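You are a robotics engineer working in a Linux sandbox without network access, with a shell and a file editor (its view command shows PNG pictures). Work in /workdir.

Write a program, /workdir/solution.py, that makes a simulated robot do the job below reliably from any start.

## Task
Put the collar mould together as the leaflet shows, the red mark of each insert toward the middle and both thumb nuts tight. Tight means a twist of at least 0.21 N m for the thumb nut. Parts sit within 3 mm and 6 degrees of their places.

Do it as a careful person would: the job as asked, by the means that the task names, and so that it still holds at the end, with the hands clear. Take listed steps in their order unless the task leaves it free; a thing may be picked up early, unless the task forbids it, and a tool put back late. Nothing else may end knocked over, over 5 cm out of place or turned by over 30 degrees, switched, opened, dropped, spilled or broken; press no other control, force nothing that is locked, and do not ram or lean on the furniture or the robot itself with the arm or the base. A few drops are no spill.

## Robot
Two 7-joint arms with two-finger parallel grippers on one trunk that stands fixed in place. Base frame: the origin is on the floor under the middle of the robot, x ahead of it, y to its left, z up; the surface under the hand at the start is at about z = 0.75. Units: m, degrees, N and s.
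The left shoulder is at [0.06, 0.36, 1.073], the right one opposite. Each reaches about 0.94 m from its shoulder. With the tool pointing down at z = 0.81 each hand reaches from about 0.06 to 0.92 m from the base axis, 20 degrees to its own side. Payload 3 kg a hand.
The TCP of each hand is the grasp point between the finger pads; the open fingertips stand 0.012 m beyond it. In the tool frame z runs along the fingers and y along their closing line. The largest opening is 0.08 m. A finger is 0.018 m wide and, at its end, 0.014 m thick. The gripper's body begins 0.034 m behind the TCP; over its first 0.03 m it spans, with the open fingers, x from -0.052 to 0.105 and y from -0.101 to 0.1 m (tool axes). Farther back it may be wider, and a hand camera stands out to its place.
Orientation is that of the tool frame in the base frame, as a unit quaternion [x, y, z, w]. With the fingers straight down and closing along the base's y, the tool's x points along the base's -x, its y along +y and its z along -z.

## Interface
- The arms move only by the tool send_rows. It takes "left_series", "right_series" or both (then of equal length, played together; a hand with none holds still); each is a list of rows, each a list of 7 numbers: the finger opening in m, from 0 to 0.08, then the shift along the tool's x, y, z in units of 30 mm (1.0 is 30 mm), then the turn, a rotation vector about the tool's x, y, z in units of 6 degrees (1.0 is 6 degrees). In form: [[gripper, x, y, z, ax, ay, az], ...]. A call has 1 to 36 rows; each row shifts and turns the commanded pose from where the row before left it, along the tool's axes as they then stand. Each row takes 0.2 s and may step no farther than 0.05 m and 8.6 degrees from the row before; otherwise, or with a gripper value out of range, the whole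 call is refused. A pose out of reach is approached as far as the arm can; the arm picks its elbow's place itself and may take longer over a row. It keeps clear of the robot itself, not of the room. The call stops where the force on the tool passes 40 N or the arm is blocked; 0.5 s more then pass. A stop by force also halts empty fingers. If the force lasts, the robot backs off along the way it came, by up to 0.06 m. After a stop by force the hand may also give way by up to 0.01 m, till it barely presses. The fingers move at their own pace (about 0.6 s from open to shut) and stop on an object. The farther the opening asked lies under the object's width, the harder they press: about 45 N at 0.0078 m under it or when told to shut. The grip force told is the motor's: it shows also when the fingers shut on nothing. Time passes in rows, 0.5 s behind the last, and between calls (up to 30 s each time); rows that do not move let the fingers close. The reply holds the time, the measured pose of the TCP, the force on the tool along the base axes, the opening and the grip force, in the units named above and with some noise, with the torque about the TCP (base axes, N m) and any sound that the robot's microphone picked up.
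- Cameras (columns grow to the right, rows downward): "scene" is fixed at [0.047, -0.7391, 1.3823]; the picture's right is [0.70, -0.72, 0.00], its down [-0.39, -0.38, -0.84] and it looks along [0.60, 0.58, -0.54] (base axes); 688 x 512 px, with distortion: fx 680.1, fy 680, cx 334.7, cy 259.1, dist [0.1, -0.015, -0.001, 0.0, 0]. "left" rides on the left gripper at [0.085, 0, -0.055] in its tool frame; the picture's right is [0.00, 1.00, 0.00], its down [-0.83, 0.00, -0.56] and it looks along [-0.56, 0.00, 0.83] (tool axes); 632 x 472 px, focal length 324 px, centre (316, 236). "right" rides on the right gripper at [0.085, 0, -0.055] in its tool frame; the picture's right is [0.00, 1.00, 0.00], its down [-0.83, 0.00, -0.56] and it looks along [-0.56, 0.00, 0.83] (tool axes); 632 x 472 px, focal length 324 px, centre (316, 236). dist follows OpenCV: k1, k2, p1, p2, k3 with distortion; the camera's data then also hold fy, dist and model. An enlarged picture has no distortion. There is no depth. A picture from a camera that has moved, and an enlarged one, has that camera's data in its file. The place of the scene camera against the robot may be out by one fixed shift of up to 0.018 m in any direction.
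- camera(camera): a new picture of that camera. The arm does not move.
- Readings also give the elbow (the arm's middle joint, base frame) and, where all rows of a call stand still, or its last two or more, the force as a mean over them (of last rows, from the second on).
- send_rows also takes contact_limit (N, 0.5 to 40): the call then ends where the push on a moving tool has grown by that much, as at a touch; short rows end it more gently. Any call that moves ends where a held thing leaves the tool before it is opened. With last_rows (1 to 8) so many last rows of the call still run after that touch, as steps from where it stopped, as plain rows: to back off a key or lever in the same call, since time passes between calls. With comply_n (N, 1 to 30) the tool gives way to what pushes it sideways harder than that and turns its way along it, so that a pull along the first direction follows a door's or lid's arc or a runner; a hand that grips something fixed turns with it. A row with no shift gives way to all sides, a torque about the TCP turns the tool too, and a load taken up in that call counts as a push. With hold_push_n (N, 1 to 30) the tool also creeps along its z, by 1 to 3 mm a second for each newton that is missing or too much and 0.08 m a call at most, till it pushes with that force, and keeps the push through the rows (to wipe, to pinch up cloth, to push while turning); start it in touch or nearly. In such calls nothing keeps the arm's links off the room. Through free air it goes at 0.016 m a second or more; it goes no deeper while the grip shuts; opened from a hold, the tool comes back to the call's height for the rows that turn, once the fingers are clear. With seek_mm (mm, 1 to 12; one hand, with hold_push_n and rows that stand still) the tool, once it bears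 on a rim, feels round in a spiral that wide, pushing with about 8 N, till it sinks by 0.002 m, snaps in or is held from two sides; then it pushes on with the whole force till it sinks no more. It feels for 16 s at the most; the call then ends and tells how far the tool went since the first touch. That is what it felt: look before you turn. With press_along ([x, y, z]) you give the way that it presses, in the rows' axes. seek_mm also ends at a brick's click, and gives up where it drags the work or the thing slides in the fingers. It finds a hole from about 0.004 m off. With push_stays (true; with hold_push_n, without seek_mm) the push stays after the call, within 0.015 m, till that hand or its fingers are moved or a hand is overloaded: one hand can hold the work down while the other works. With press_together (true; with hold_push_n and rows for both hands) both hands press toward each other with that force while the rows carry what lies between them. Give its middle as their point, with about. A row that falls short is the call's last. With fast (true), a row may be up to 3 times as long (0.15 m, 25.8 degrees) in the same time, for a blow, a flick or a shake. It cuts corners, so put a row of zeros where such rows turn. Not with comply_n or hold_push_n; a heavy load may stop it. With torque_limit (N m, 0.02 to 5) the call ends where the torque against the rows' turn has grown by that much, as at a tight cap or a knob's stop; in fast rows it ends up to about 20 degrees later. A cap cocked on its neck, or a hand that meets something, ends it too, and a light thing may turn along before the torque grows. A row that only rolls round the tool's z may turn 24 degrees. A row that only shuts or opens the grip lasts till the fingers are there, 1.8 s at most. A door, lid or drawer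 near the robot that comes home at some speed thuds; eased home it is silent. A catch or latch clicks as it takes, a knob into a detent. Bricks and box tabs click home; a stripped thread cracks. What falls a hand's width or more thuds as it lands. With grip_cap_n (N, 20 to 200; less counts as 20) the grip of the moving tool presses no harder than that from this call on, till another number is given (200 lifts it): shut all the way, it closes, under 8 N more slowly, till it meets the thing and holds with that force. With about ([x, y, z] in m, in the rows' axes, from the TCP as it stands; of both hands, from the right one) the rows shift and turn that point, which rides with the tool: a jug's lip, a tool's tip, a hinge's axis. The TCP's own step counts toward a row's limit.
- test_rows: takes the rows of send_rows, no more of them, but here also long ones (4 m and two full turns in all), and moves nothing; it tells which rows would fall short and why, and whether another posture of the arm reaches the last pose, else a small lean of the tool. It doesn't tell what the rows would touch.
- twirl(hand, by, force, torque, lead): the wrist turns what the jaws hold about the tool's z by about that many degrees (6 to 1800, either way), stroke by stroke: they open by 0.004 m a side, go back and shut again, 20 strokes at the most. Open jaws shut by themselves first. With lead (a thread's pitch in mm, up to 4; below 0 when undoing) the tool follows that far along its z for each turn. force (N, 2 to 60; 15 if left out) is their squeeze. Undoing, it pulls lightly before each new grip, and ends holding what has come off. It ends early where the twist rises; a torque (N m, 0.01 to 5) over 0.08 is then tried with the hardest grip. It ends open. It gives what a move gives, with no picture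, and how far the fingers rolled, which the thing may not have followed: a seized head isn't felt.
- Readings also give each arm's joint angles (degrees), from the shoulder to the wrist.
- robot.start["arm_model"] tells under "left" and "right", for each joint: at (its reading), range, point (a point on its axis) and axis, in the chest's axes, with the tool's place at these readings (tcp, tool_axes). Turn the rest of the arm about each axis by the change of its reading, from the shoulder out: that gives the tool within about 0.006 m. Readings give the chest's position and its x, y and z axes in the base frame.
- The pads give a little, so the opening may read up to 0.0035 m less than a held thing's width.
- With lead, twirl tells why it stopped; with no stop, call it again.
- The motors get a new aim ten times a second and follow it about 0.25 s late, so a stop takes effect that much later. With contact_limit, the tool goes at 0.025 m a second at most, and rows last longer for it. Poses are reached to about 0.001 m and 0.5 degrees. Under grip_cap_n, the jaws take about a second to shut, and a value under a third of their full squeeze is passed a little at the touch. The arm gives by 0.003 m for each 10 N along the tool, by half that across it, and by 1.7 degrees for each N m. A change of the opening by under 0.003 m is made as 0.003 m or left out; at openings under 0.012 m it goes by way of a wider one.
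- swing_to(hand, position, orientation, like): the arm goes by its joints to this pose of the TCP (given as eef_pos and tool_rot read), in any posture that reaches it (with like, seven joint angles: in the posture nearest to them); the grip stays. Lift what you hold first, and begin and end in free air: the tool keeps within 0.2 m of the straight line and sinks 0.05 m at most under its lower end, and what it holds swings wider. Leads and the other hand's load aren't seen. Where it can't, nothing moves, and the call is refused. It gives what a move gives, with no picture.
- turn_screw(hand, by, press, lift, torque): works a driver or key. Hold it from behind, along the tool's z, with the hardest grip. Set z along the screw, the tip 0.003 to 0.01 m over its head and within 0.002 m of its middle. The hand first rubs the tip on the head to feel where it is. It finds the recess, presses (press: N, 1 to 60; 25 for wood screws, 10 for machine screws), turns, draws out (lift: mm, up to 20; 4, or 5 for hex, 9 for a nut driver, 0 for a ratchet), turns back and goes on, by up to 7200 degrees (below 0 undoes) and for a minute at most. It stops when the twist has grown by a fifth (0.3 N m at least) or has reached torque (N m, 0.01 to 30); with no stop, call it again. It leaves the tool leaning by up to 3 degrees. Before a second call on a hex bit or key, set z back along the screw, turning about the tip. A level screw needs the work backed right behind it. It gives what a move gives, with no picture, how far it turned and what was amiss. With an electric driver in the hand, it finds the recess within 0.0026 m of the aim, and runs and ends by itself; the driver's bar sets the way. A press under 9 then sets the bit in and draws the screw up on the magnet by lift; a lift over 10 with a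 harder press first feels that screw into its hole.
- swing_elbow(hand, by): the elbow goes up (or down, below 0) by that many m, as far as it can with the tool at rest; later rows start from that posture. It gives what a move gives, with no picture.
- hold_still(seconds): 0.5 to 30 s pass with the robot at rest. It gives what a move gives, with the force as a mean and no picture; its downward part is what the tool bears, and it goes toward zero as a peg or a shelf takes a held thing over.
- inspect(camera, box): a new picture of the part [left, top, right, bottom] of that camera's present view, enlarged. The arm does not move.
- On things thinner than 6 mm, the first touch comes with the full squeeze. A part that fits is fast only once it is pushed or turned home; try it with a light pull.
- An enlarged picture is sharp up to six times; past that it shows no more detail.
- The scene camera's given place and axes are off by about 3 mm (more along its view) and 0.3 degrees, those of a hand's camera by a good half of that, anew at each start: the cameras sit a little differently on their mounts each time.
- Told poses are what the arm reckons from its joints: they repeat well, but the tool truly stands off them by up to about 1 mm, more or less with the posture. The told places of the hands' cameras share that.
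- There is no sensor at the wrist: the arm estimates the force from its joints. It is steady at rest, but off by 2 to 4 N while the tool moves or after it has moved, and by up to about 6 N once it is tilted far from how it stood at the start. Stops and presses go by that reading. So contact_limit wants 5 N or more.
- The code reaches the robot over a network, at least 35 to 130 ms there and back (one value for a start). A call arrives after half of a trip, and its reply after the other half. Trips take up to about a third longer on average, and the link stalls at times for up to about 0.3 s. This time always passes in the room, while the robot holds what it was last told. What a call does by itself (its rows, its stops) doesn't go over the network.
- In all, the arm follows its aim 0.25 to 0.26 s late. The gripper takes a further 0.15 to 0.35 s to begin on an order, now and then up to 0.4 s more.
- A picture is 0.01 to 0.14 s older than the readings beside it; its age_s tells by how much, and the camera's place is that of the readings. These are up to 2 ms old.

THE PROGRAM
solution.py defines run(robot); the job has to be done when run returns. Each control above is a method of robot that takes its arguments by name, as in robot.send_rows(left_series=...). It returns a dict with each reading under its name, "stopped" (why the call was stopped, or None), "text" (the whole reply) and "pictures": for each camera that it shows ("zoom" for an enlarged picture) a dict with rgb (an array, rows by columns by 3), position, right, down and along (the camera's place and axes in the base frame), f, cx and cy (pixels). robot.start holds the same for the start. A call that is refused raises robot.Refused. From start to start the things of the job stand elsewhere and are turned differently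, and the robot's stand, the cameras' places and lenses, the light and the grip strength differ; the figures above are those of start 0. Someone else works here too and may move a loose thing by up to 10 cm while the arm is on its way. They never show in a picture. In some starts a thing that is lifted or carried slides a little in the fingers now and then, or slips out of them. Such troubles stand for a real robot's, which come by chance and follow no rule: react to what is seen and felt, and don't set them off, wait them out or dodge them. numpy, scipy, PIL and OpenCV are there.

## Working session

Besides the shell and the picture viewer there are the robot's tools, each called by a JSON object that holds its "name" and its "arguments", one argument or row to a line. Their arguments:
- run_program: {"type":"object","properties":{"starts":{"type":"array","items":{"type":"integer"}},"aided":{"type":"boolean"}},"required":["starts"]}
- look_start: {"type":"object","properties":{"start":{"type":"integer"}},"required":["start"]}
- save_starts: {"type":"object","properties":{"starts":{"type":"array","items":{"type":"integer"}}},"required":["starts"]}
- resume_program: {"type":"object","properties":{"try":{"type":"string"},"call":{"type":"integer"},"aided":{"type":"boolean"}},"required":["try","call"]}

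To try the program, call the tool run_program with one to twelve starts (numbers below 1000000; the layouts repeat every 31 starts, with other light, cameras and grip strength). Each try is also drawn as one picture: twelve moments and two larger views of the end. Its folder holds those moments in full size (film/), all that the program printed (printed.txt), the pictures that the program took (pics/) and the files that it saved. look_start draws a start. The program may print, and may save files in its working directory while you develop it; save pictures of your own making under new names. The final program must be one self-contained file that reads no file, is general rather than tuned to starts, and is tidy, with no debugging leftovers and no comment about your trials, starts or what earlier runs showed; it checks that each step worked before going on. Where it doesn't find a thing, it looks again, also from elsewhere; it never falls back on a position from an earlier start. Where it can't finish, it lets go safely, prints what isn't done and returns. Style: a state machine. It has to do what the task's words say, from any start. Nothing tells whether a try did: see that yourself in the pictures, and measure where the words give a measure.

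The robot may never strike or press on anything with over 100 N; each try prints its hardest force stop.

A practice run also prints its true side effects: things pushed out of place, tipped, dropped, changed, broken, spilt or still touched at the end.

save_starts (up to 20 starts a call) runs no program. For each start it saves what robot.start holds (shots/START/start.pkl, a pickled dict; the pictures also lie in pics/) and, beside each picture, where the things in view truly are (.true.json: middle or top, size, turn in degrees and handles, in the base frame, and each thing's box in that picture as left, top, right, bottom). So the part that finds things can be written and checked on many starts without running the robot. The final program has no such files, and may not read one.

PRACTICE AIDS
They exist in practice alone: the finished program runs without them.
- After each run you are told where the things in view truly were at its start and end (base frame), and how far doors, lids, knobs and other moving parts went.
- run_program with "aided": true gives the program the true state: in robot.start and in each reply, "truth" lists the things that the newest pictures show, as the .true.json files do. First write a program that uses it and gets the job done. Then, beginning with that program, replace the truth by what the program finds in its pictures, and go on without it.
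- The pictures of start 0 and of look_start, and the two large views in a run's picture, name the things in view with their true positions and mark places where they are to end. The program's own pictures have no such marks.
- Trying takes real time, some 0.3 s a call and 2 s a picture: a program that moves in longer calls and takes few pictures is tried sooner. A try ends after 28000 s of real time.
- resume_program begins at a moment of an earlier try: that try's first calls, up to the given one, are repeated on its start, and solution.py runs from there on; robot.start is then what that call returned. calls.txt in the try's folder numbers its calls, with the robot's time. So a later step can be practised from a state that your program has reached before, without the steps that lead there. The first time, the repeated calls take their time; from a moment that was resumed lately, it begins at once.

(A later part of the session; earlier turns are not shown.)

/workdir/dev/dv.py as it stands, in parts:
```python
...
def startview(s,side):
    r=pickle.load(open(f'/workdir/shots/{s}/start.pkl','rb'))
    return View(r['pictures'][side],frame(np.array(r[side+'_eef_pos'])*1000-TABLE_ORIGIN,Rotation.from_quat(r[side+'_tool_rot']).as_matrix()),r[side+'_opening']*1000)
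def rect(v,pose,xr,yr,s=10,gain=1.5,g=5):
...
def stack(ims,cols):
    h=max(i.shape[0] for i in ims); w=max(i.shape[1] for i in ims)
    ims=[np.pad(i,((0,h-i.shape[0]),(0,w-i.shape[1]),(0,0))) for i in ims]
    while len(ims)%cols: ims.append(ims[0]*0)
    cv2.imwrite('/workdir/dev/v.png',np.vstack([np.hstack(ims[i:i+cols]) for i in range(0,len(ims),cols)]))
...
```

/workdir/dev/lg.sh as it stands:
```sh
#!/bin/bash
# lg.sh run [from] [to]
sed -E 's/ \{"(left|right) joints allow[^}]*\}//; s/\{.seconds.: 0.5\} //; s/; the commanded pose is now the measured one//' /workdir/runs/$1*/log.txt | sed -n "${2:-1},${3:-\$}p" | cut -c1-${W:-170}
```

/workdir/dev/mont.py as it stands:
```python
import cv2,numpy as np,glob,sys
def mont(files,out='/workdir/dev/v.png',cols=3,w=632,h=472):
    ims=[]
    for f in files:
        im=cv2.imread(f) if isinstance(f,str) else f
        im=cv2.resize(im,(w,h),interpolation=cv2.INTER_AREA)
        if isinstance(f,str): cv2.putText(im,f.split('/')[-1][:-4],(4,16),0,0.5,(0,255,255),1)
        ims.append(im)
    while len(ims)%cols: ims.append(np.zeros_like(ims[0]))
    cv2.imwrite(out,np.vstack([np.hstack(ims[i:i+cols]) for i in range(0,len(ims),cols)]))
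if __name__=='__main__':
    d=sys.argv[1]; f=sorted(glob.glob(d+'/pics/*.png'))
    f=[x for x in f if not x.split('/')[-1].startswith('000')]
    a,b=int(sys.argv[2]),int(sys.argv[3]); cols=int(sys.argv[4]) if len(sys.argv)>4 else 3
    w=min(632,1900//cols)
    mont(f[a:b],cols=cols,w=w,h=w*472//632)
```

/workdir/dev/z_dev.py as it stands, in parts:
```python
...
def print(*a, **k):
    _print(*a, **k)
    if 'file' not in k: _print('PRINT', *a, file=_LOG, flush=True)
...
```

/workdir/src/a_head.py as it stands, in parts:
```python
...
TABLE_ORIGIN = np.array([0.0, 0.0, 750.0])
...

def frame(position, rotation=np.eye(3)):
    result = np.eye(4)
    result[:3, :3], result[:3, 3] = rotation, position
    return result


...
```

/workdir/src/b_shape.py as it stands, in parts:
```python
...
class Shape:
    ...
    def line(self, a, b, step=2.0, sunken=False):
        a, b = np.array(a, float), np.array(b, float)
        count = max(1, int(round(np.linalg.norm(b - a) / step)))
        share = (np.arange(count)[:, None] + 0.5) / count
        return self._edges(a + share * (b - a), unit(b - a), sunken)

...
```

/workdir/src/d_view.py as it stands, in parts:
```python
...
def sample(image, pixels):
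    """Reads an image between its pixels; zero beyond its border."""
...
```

```bash
cd /workdir; grep -n -B3 -A2 "blocked" runs/028_start1/log.txt | cut -c1-220 | head -50; cat > dev/el.py <<'E'
import glob,re,sys,numpy as np
for f in sorted(glob.glob('/workdir/runs/%s*/log.txt'%sys.argv[1])):
    rows={'l':[],'r':[]}
    for l in open(f):
        m=re.match(r'\s+#\d+ [\d.]+ ([lr]) .*?\(([-\d.]+) ([-\d.]+) ([-\d.]+) y([-\d.]+) t([-\d.]+).*el\[\s*(-?\d+)\s+(-?\d+)\s+(-?\d+)',l)
        if m: rows[m.group(1)].append([float(x) for x in m.groups()[1:]])
    for s in 'lr':
        a=np.array(rows[s]); k=np.argsort(-np.abs(a[:,6]))
        seen=[]
        for i in k:
            if all(np.linalg.norm(a[i,:3]-a[j,:3])>40 for j in seen): seen.append(i)
            if len(seen)==4: break
        print(f.split('/')[3],s,' | '.join('%d %d %d y%d t%d el %d %d %d'%tuple(a[i]) for i in seen))
E
python dev/el.py 028; python dev/el.py 022
```

```text
171-    mark -52 plain 0.36
172-PRINT the cavity insert is in its place
173-CHOOSE t=180 call 124
174:  #125 183.7 l send_11  (504.4 257.7 425.4 y-0.8 t0.6) o59.8 g0 F[ 2 -4  2] T-0.08 el[ 56 435 641] stopped in row 11 (left hand): the arm was blocked (forearm on something outside); the commanded pose is now the meas
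175:PRINT choose: the left hand did not get through: stopped in row 11 (left hand): the arm was blocked (forearm on something outside); the commanded pose is now the measured one
176-RECOVER t=184 call 125
177-SURVEY t=184 call 125
--
187-  mounts [array([ 85. ,  -0.3, -57.6]), array([ 85.4,   0.9, -54.3])]
188-HUNT t=198 call 137
189-CHOOSE t=198 call 137
190:  #138 210.2 l send_6  (501.1 259.4 429.7 y-0.1 t0.8) o80.0 g0 F[ 1 -1  2] T0.01 el[ 51 435 641] stopped in row 6 (left hand): the arm was blocked (forearm on something outside); the commanded pose is now the measure
191:PRINT choose: the left hand did not get through: stopped in row 6 (left hand): the arm was blocked (forearm on something outside); the commanded pose is now the measured one
192-RECOVER t=210 call 138
193-SURVEY t=210 call 138
--
384-    fit v[70, 71] n356 (743.7 -28.9 41.3 y128.0 t0.7) moved [ 0.1 -1.1 -0.8] share 0.98
385-PRINT the cover plate is in its place
386-CHOOSE t=350 call 271
387:  #272 354.2 l send_11  (512.2 241.0 409.4 y-3.3 t1.3) o74.6 g0 F[ 0 -2  2] T-0.15 el[ 65 425 643] stopped in row 11 (left hand): the arm was blocked (forearm on something outside); the commanded pose is now the meas
388:PRINT choose: the left hand did not get through: stopped in row 11 (left hand): the arm was blocked (forearm on something outside); the commanded pose is now the measured one
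389-RECOVER t=354 call 272
390-SURVEY t=354 call 272
391:  #273 355.3 l send_1  (501.9 256.4 427.1 y-0.5 t0.7) o74.6 g0 F[ 2 -2  2] T-0.03 el[ 53 435 641] stopped in row 1 (left hand): the arm was blocked (forearm on something outside); the commanded pose is now the measur
392:PRINT survey: the left hand did not get through: stopped in row 1 (left hand): the arm was blocked (forearm on something outside); the commanded pose is now the measured one
393-RECOVER t=355 call 273
394-SURVEY t=355 call 273
028_start1 l 501 259 429 y0 t0 el 51 435 641 | 913 303 80 y-28 t29 el 383 365 374 | 914 303 28 y-29 t29 el 387 362 330 | 764 106 81 y-120 t28 el 379 349 392
028_start1 r 648 -326 18 y45 t10 el 310 -385 531 | 499 -260 430 y0 t0 el 35 -384 648 | 649 -326 74 y45 t10 el 280 -382 563 | 664 -251 82 y120 t0 el 299 -378 545
028_start10 l 939 416 93 y170 t43 el 374 449 337 | 938 417 43 y173 t43 el 382 413 311 | 832 323 73 y168 t0 el 375 397 400 | 831 323 27 y165 t0 el 382 380 376
028_start10 r 499 -259 430 y0 t0 el 38 -398 647 | 743 -354 80 y59 t0 el 330 -362 507 | 745 -353 35 y59 t0 el 346 -362 481 | 719 -340 326 y0 t7 el 269 -359 574
028_start7 l 754 268 97 y168 t10 el 329 419 499 | 560 413 102 y-150 t0 el 217 395 607 | 498 260 428 y0 t0 el 33 387 647 | 752 269 27 y167 t10 el 348 362 478
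028_start7 r 693 -320 119 y0 t0 el 291 -406 549 | 648 -429 325 y0 t8 el 206 -394 613 | 500 -258 431 y0 t0 el 36 -380 648 | 619 -340 324 y0 t8 el 179 -368 627
028_start8 l 500 258 430 y0 t0 el 43 407 646 | 738 249 81 y-104 t0 el 335 369 498 | 819 369 72 y-131 t0 el 369 364 429 | 819 365 26 y-130 t0 el 377 363 400
028_start8 r 539 -590 81 y60 t0 el 218 -470 587 | 720 -387 83 y59 t0 el 312 -448 511 | 686 -430 325 y0 t8 el 239 -411 591 | 498 -258 429 y0 t0 el 34 -385 648
022_start0 l 501 260 430 y0 t0 el 36 378 648 | 578 290 325 y0 t7 el 142 349 639 | 630 192 81 y-82 t0 el 286 336 558 | 630 192 28 y-82 t0 el 312 331 529
022_start0 r 617 -539 25 y44 t0 el 305 -407 534 | 603 -449 18 y45 t0 el 293 -406 547 | 616 -541 71 y44 t0 el 282 -401 559 | 604 -448 64 y45 t0 el 267 -401 572
022_start14 l 501 260 429 y0 t0 el 63 460 634 | 604 289 325 y0 t8 el 167 347 631 | 499 159 325 y0 t20 el 137 330 639 | 736 171 81 y-31 t0 el 333 300 492
022_start14 r 766 -454 36 y60 t0 el 357 -381 458 | 765 -453 95 y59 t0 el 340 -378 491 | 501 -259 429 y0 t0 el 36 -374 648 | 613 -426 19 y59 t0 el 300 -366 544
022_start7 l 499 259 429 y0 t0 el 35 379 648 | 663 274 108 y-102 t0 el 280 360 564 | 570 308 65 y-88 t0 el 252 359 587 | 662 274 27 y-102 t0 el 318 358 523
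022_start7 r 498 -259 429 y0 t0 el 37 -398 647 | 619 -340 324 y0 t7 el 177 -358 628 | 538 -238 81 y89 t0 el 231 -350 601 | 538 -239 36 y89 t0 el 265 -349 577
022_start8 l 819 366 73 y-131 t0 el 367 407 423 | 820 366 26 y-129 t0 el 375 404 396 | 499 260 430 y0 t0 el 31 371 648 | 597 310 325 y0 t7 el 158 351 634
022_start8 r 686 -431 324 y0 t8 el 243 -372 594 | 745 -321 36 y59 t0 el 346 -372 480 | 745 -322 117 y59 t0 el 319 -372 521 | 645 -312 82 y60 t0 el 281 -367 564
```

View /workdir/dev/sheet_scene0.png

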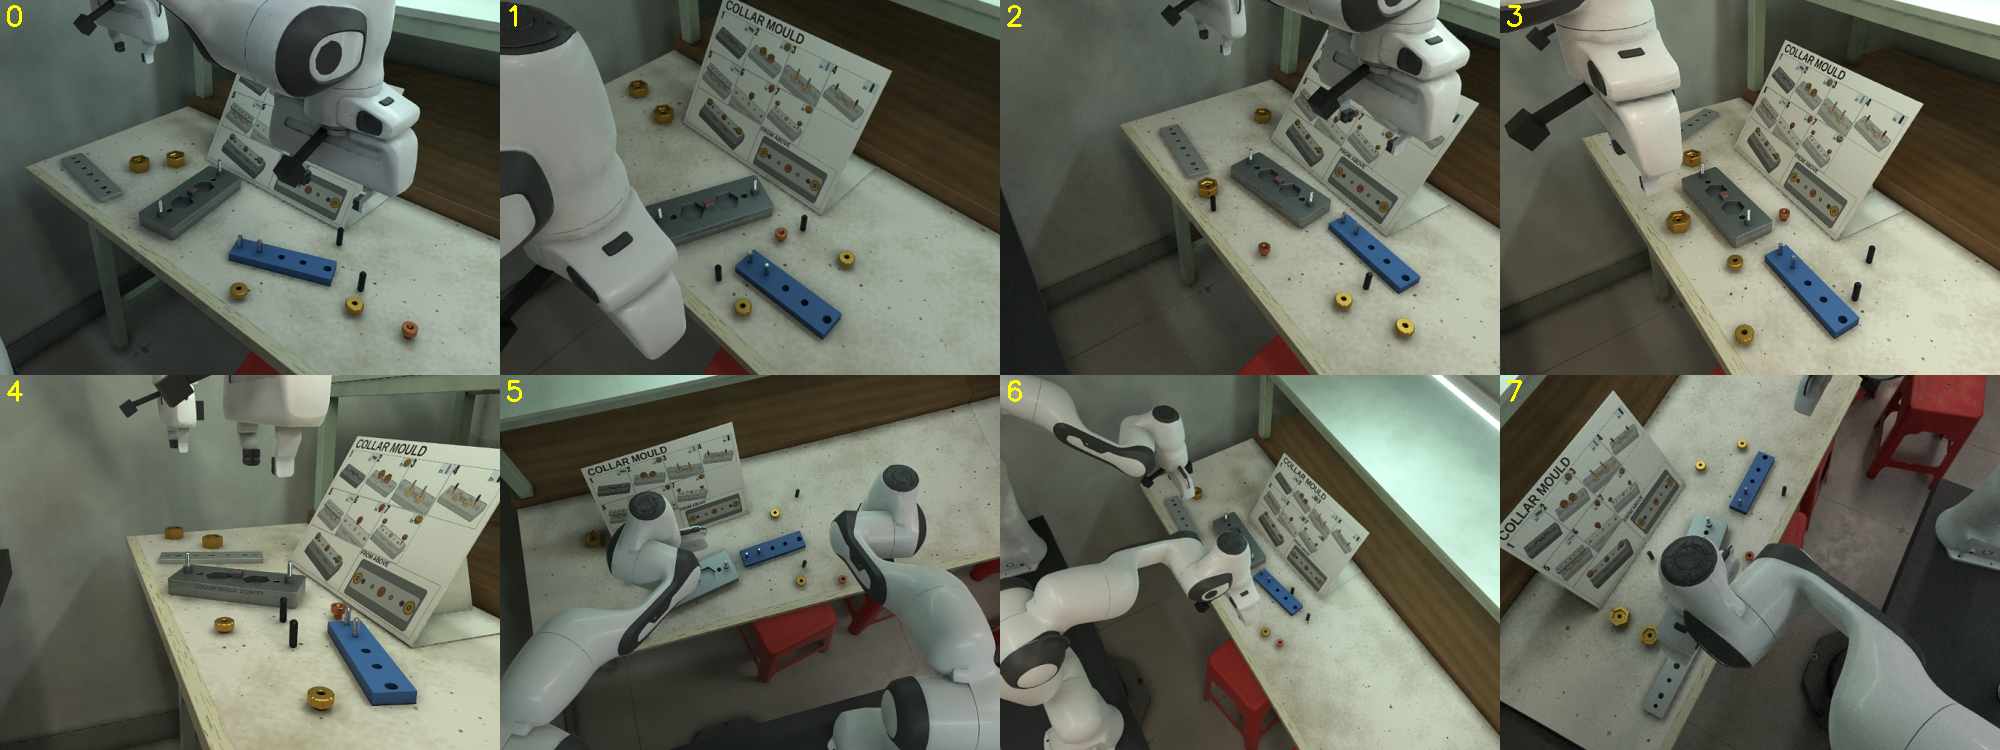

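```bash
cd /workdir/dev; cat > t41.py <<'E'
from dv import *
ims=[]
for s in range(31):
    r=pickle.load(open(f'/workdir/shots/{s}/start.pkl','rb')); p=r['pictures']['scene']
    xs=np.arange(1100,300,-4.); ys=np.arange(700,-700,-4.)
    X=np.stack(np.broadcast_arrays(xs[:,None],ys[None,:],0.),-1)
    R=np.column_stack([p['right'],p['down'],p['along']]); e=np.array(p['position'])*1000-TABLE_ORIGIN
    L=(X-e)@R; n=L[...,:2]/L[...,2:]; r2=(n**2).sum(-1,keepdims=True); d=p.get('dist',[0]*5)
    px=n*(1+d[0]*r2+d[1]*r2**2)*p['f']+[p['cx'],p['cy']]
    im=sample(np.asarray(p['rgb'])[...,:3].astype(np.float32),px)
    g=im.mean(2); ref=np.percentile(g[(xs>550)&(xs<850)][:,(ys<200)&(ys>-400)],60)
    T=json.load(open(glob.glob(f'/workdir/shots/{s}/pics/*scene*.true.json')[0])); T=T if isinstance(T,list) else T.get('things') or list(T.values())[0]
    im=np.clip(im*1.2,0,255).astype(np.uint8)[:,:,::-1].copy()
    for y in (300,400,500,600): cv2.line(im,(int((700-y)/4),0),(int((700-y)/4),199),(0,255,255) if y==500 else (255,0,0),1)
    for x in (400,500): cv2.line(im,(0,int((1100-x)/4)),(349,int((1100-x)/4)),(255,0,0),1)
    cv2.putText(im,str(s),(300,20),0,.6,(0,0,255),2)
    ims.append(im)
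stack(ims,5)
E
python t41.py
```

```text
(no output)
```

View /workdir/dev/v.png

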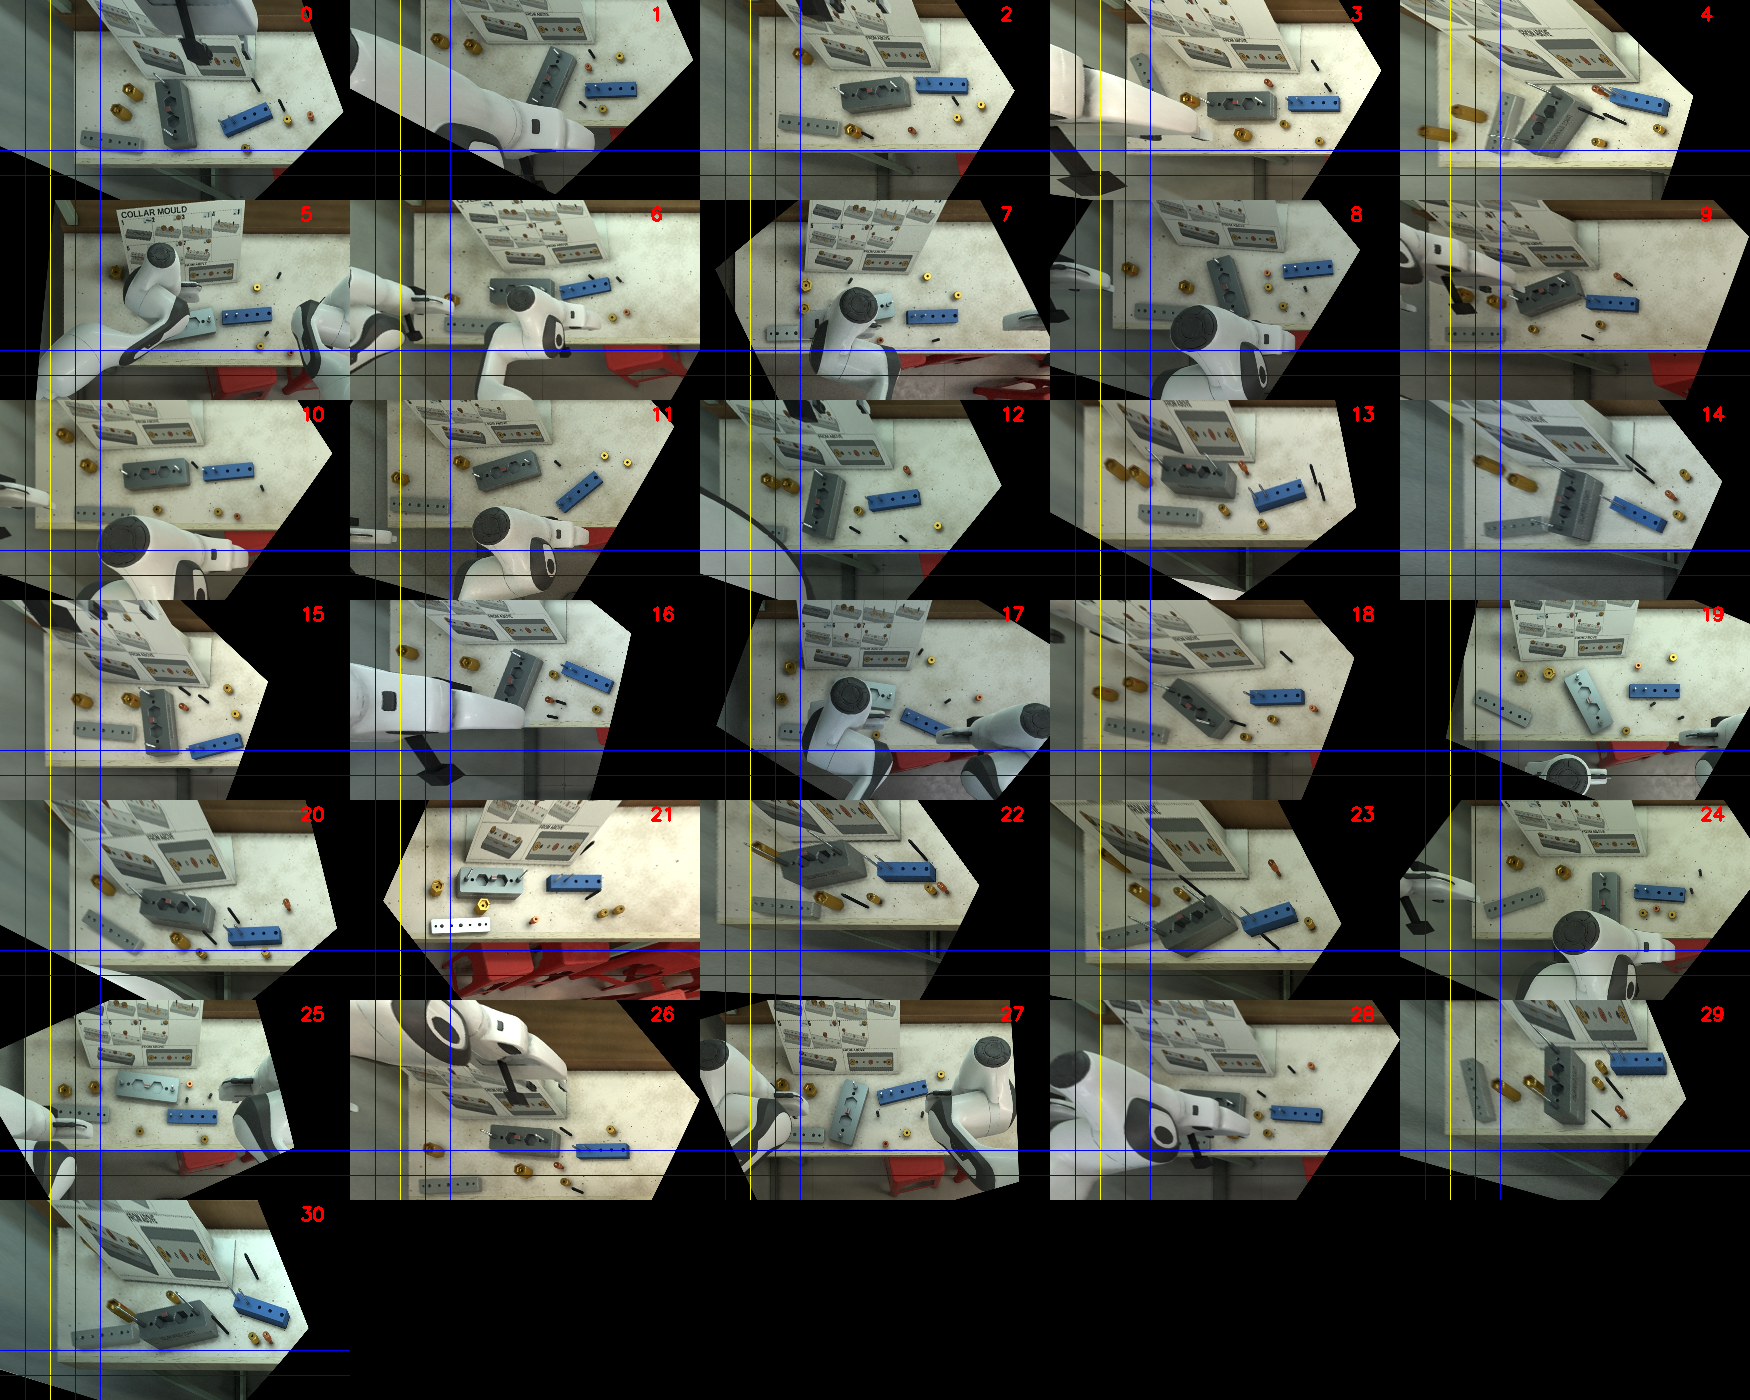

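```bash
cd /workdir; W=170 dev/lg.sh 028_start7 136 158; cat > dev/shares.py <<'E'
import glob,re,collections,numpy as np
D=collections.defaultdict(list)
for f in sorted(glob.glob('/workdir/runs/02[28]*/log.txt')):
    part=None;first=False
    for l in open(f):
        m=re.match(r'\s+leg (\w+ \w+)',l)
        if m: part=m.group(1)
        if re.match('[A-Z]+ t=',l): first=l.startswith('APPROACH')
        m=re.search(r'share ([\d.]+)',l)
        if m and first: D[part].append(float(m.group(1))); first=False
for k,v in D.items(): print(k,np.sort(v))
E
python dev/shares.py
```

```text
  things ['moul(658.7 48.1 0.0 y100.1 t0.0)', 'pin (634.0 -230.3 0.0 y91.6 t0.0)', 'leaf(811.2 65.1 0.0 y-91.9 t0.0)', 'cove(569.8 307.4 0.0 y91.0 t0.0)', 'thum(717.2 -32
  mounts [array([ 86.8,  -1.3, -56.4]), array([ 87.9,   3.4, -57.9])]
HUNT t=245 call 124
  #125 261.8 r send_9  (499.5 -261.1 429.4 y-0.0 t0.6) o80.0 g0 F[ 0 -1  1] T-0.01 el[  22 -332  646]  
  #126 264.2 l send_9  (649.5 14.3 132.2 y0.1 t0.4) o59.8 g0 F[1 0 0] T0.13 el[285 243 529]  
  #127 265.2 l hold_0 (649.4 14.6 132.1 y-0.0 t0.3) o59.8 g0 F[1 0 0] T0.18 el[285 244 530]  
    fit v[40, 41] n390 (658.0 13.7 29.7 y41.2 t2.4) moved [ 1.4  0.4 -0.1] share 0.40
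    fit v[40, 41] n390 (659.5 13.3 30.1 y40.5 t4.5) moved [ 1.5 -0.4  0.5] share 0.41
    fit v[40, 41] n390 (650.7 19.5 51.9 y-109.2 t88.9) moved [0.4 0.2 0.1] share 0.39
    fit v[40, 41] n390 (650.8 19.5 51.8 y-109.7 t88.7) moved [ 0.1  0.  -0. ] share 0.39
    fit v[40, 41] n390 (651.4 12.1 55.3 y40.7 t3.9) moved [-0.2 -0.1 -0.1] share 0.50
    fit v[40, 41] n390 (651.5 12.2 55.2 y40.8 t4.3) moved [ 0.1  0.  -0.1] share 0.49
HUNT t=265 call 129
  #130 268.1 l send_2  (640.1 83.2 133.7 y-0.1 t0.2) o59.8 g0 F[ 0 -1  0] T0.14 el[270 273 558]  
  #131 269.1 l hold_0 (640.5 84.4 133.2 y-0.1 t0.1) o59.8 g0 F[0 0 0] T0.19 el[270 273 557]  
    fit v[42, 43] n390 (652.2 86.0 30.2 y39.5 t0.3) moved [-1.4 -0.3  0.4] share 0.30
    fit v[42, 43] n390 (652.1 85.9 30.6 y39.5 t0.6) moved [-0.2 -0.   0.4] share 0.32
    fit v[42, 43] n390 (642.2 70.9 51.4 y98.3 t89.6) moved [-1.2  0.3 -0.4] share 0.73
    fit v[42, 43] n390 (642.1 70.9 51.1 y98.4 t89.6) moved [-0.1 -0.  -0.3] share 0.72
    fit v[42, 43] n390 (647.0 84.1 55.0 y37.2 t1.5) moved [-0.6 -0.1 -0.4] share 0.31
    fit v[42, 43] n390 (646.8 83.9 54.9 y38.1 t2.5) moved [-0.2 -0.3 -0.1] share 0.36
HUNT t=269 call 133
CHOOSE t=269 call 133
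cavity insert [0.05 0.07 0.13 0.27 0.3  0.33 0.36 0.39 0.61 0.75 0.88 0.89 0.91 0.91
 0.91 0.91 0.92 0.92 0.92 0.92 0.92 0.93 0.93 0.93 0.93 0.94 0.94 0.94
 0.95 0.96]
core pin [0.74 0.75 0.79 0.8  0.8  0.81 0.84 0.85 0.85 0.85 0.87 0.87 0.91 0.92]
guide pin [0.06 0.13 0.14 0.18 0.22 0.24 0.9  0.92 0.94 0.94 0.95 0.95 0.95 0.95
 0.96 0.96 0.96 0.96 0.98 0.98]
cover plate [0.99 0.99 0.99 0.99 0.99 1.   1.  ]
sprue bush [0.09 0.89 0.9  0.92 0.92 0.93 0.96 0.97]
thumb nut [0.76 0.78 0.8  0.8  0.8  0.8  0.8  0.8  0.82 0.82 0.83 0.84 0.85 0.85
 0.86 0.86 0.86 0.87 0.88]
mould base [0.81 0.83 0.84 0.89 0.94 0.97]
```

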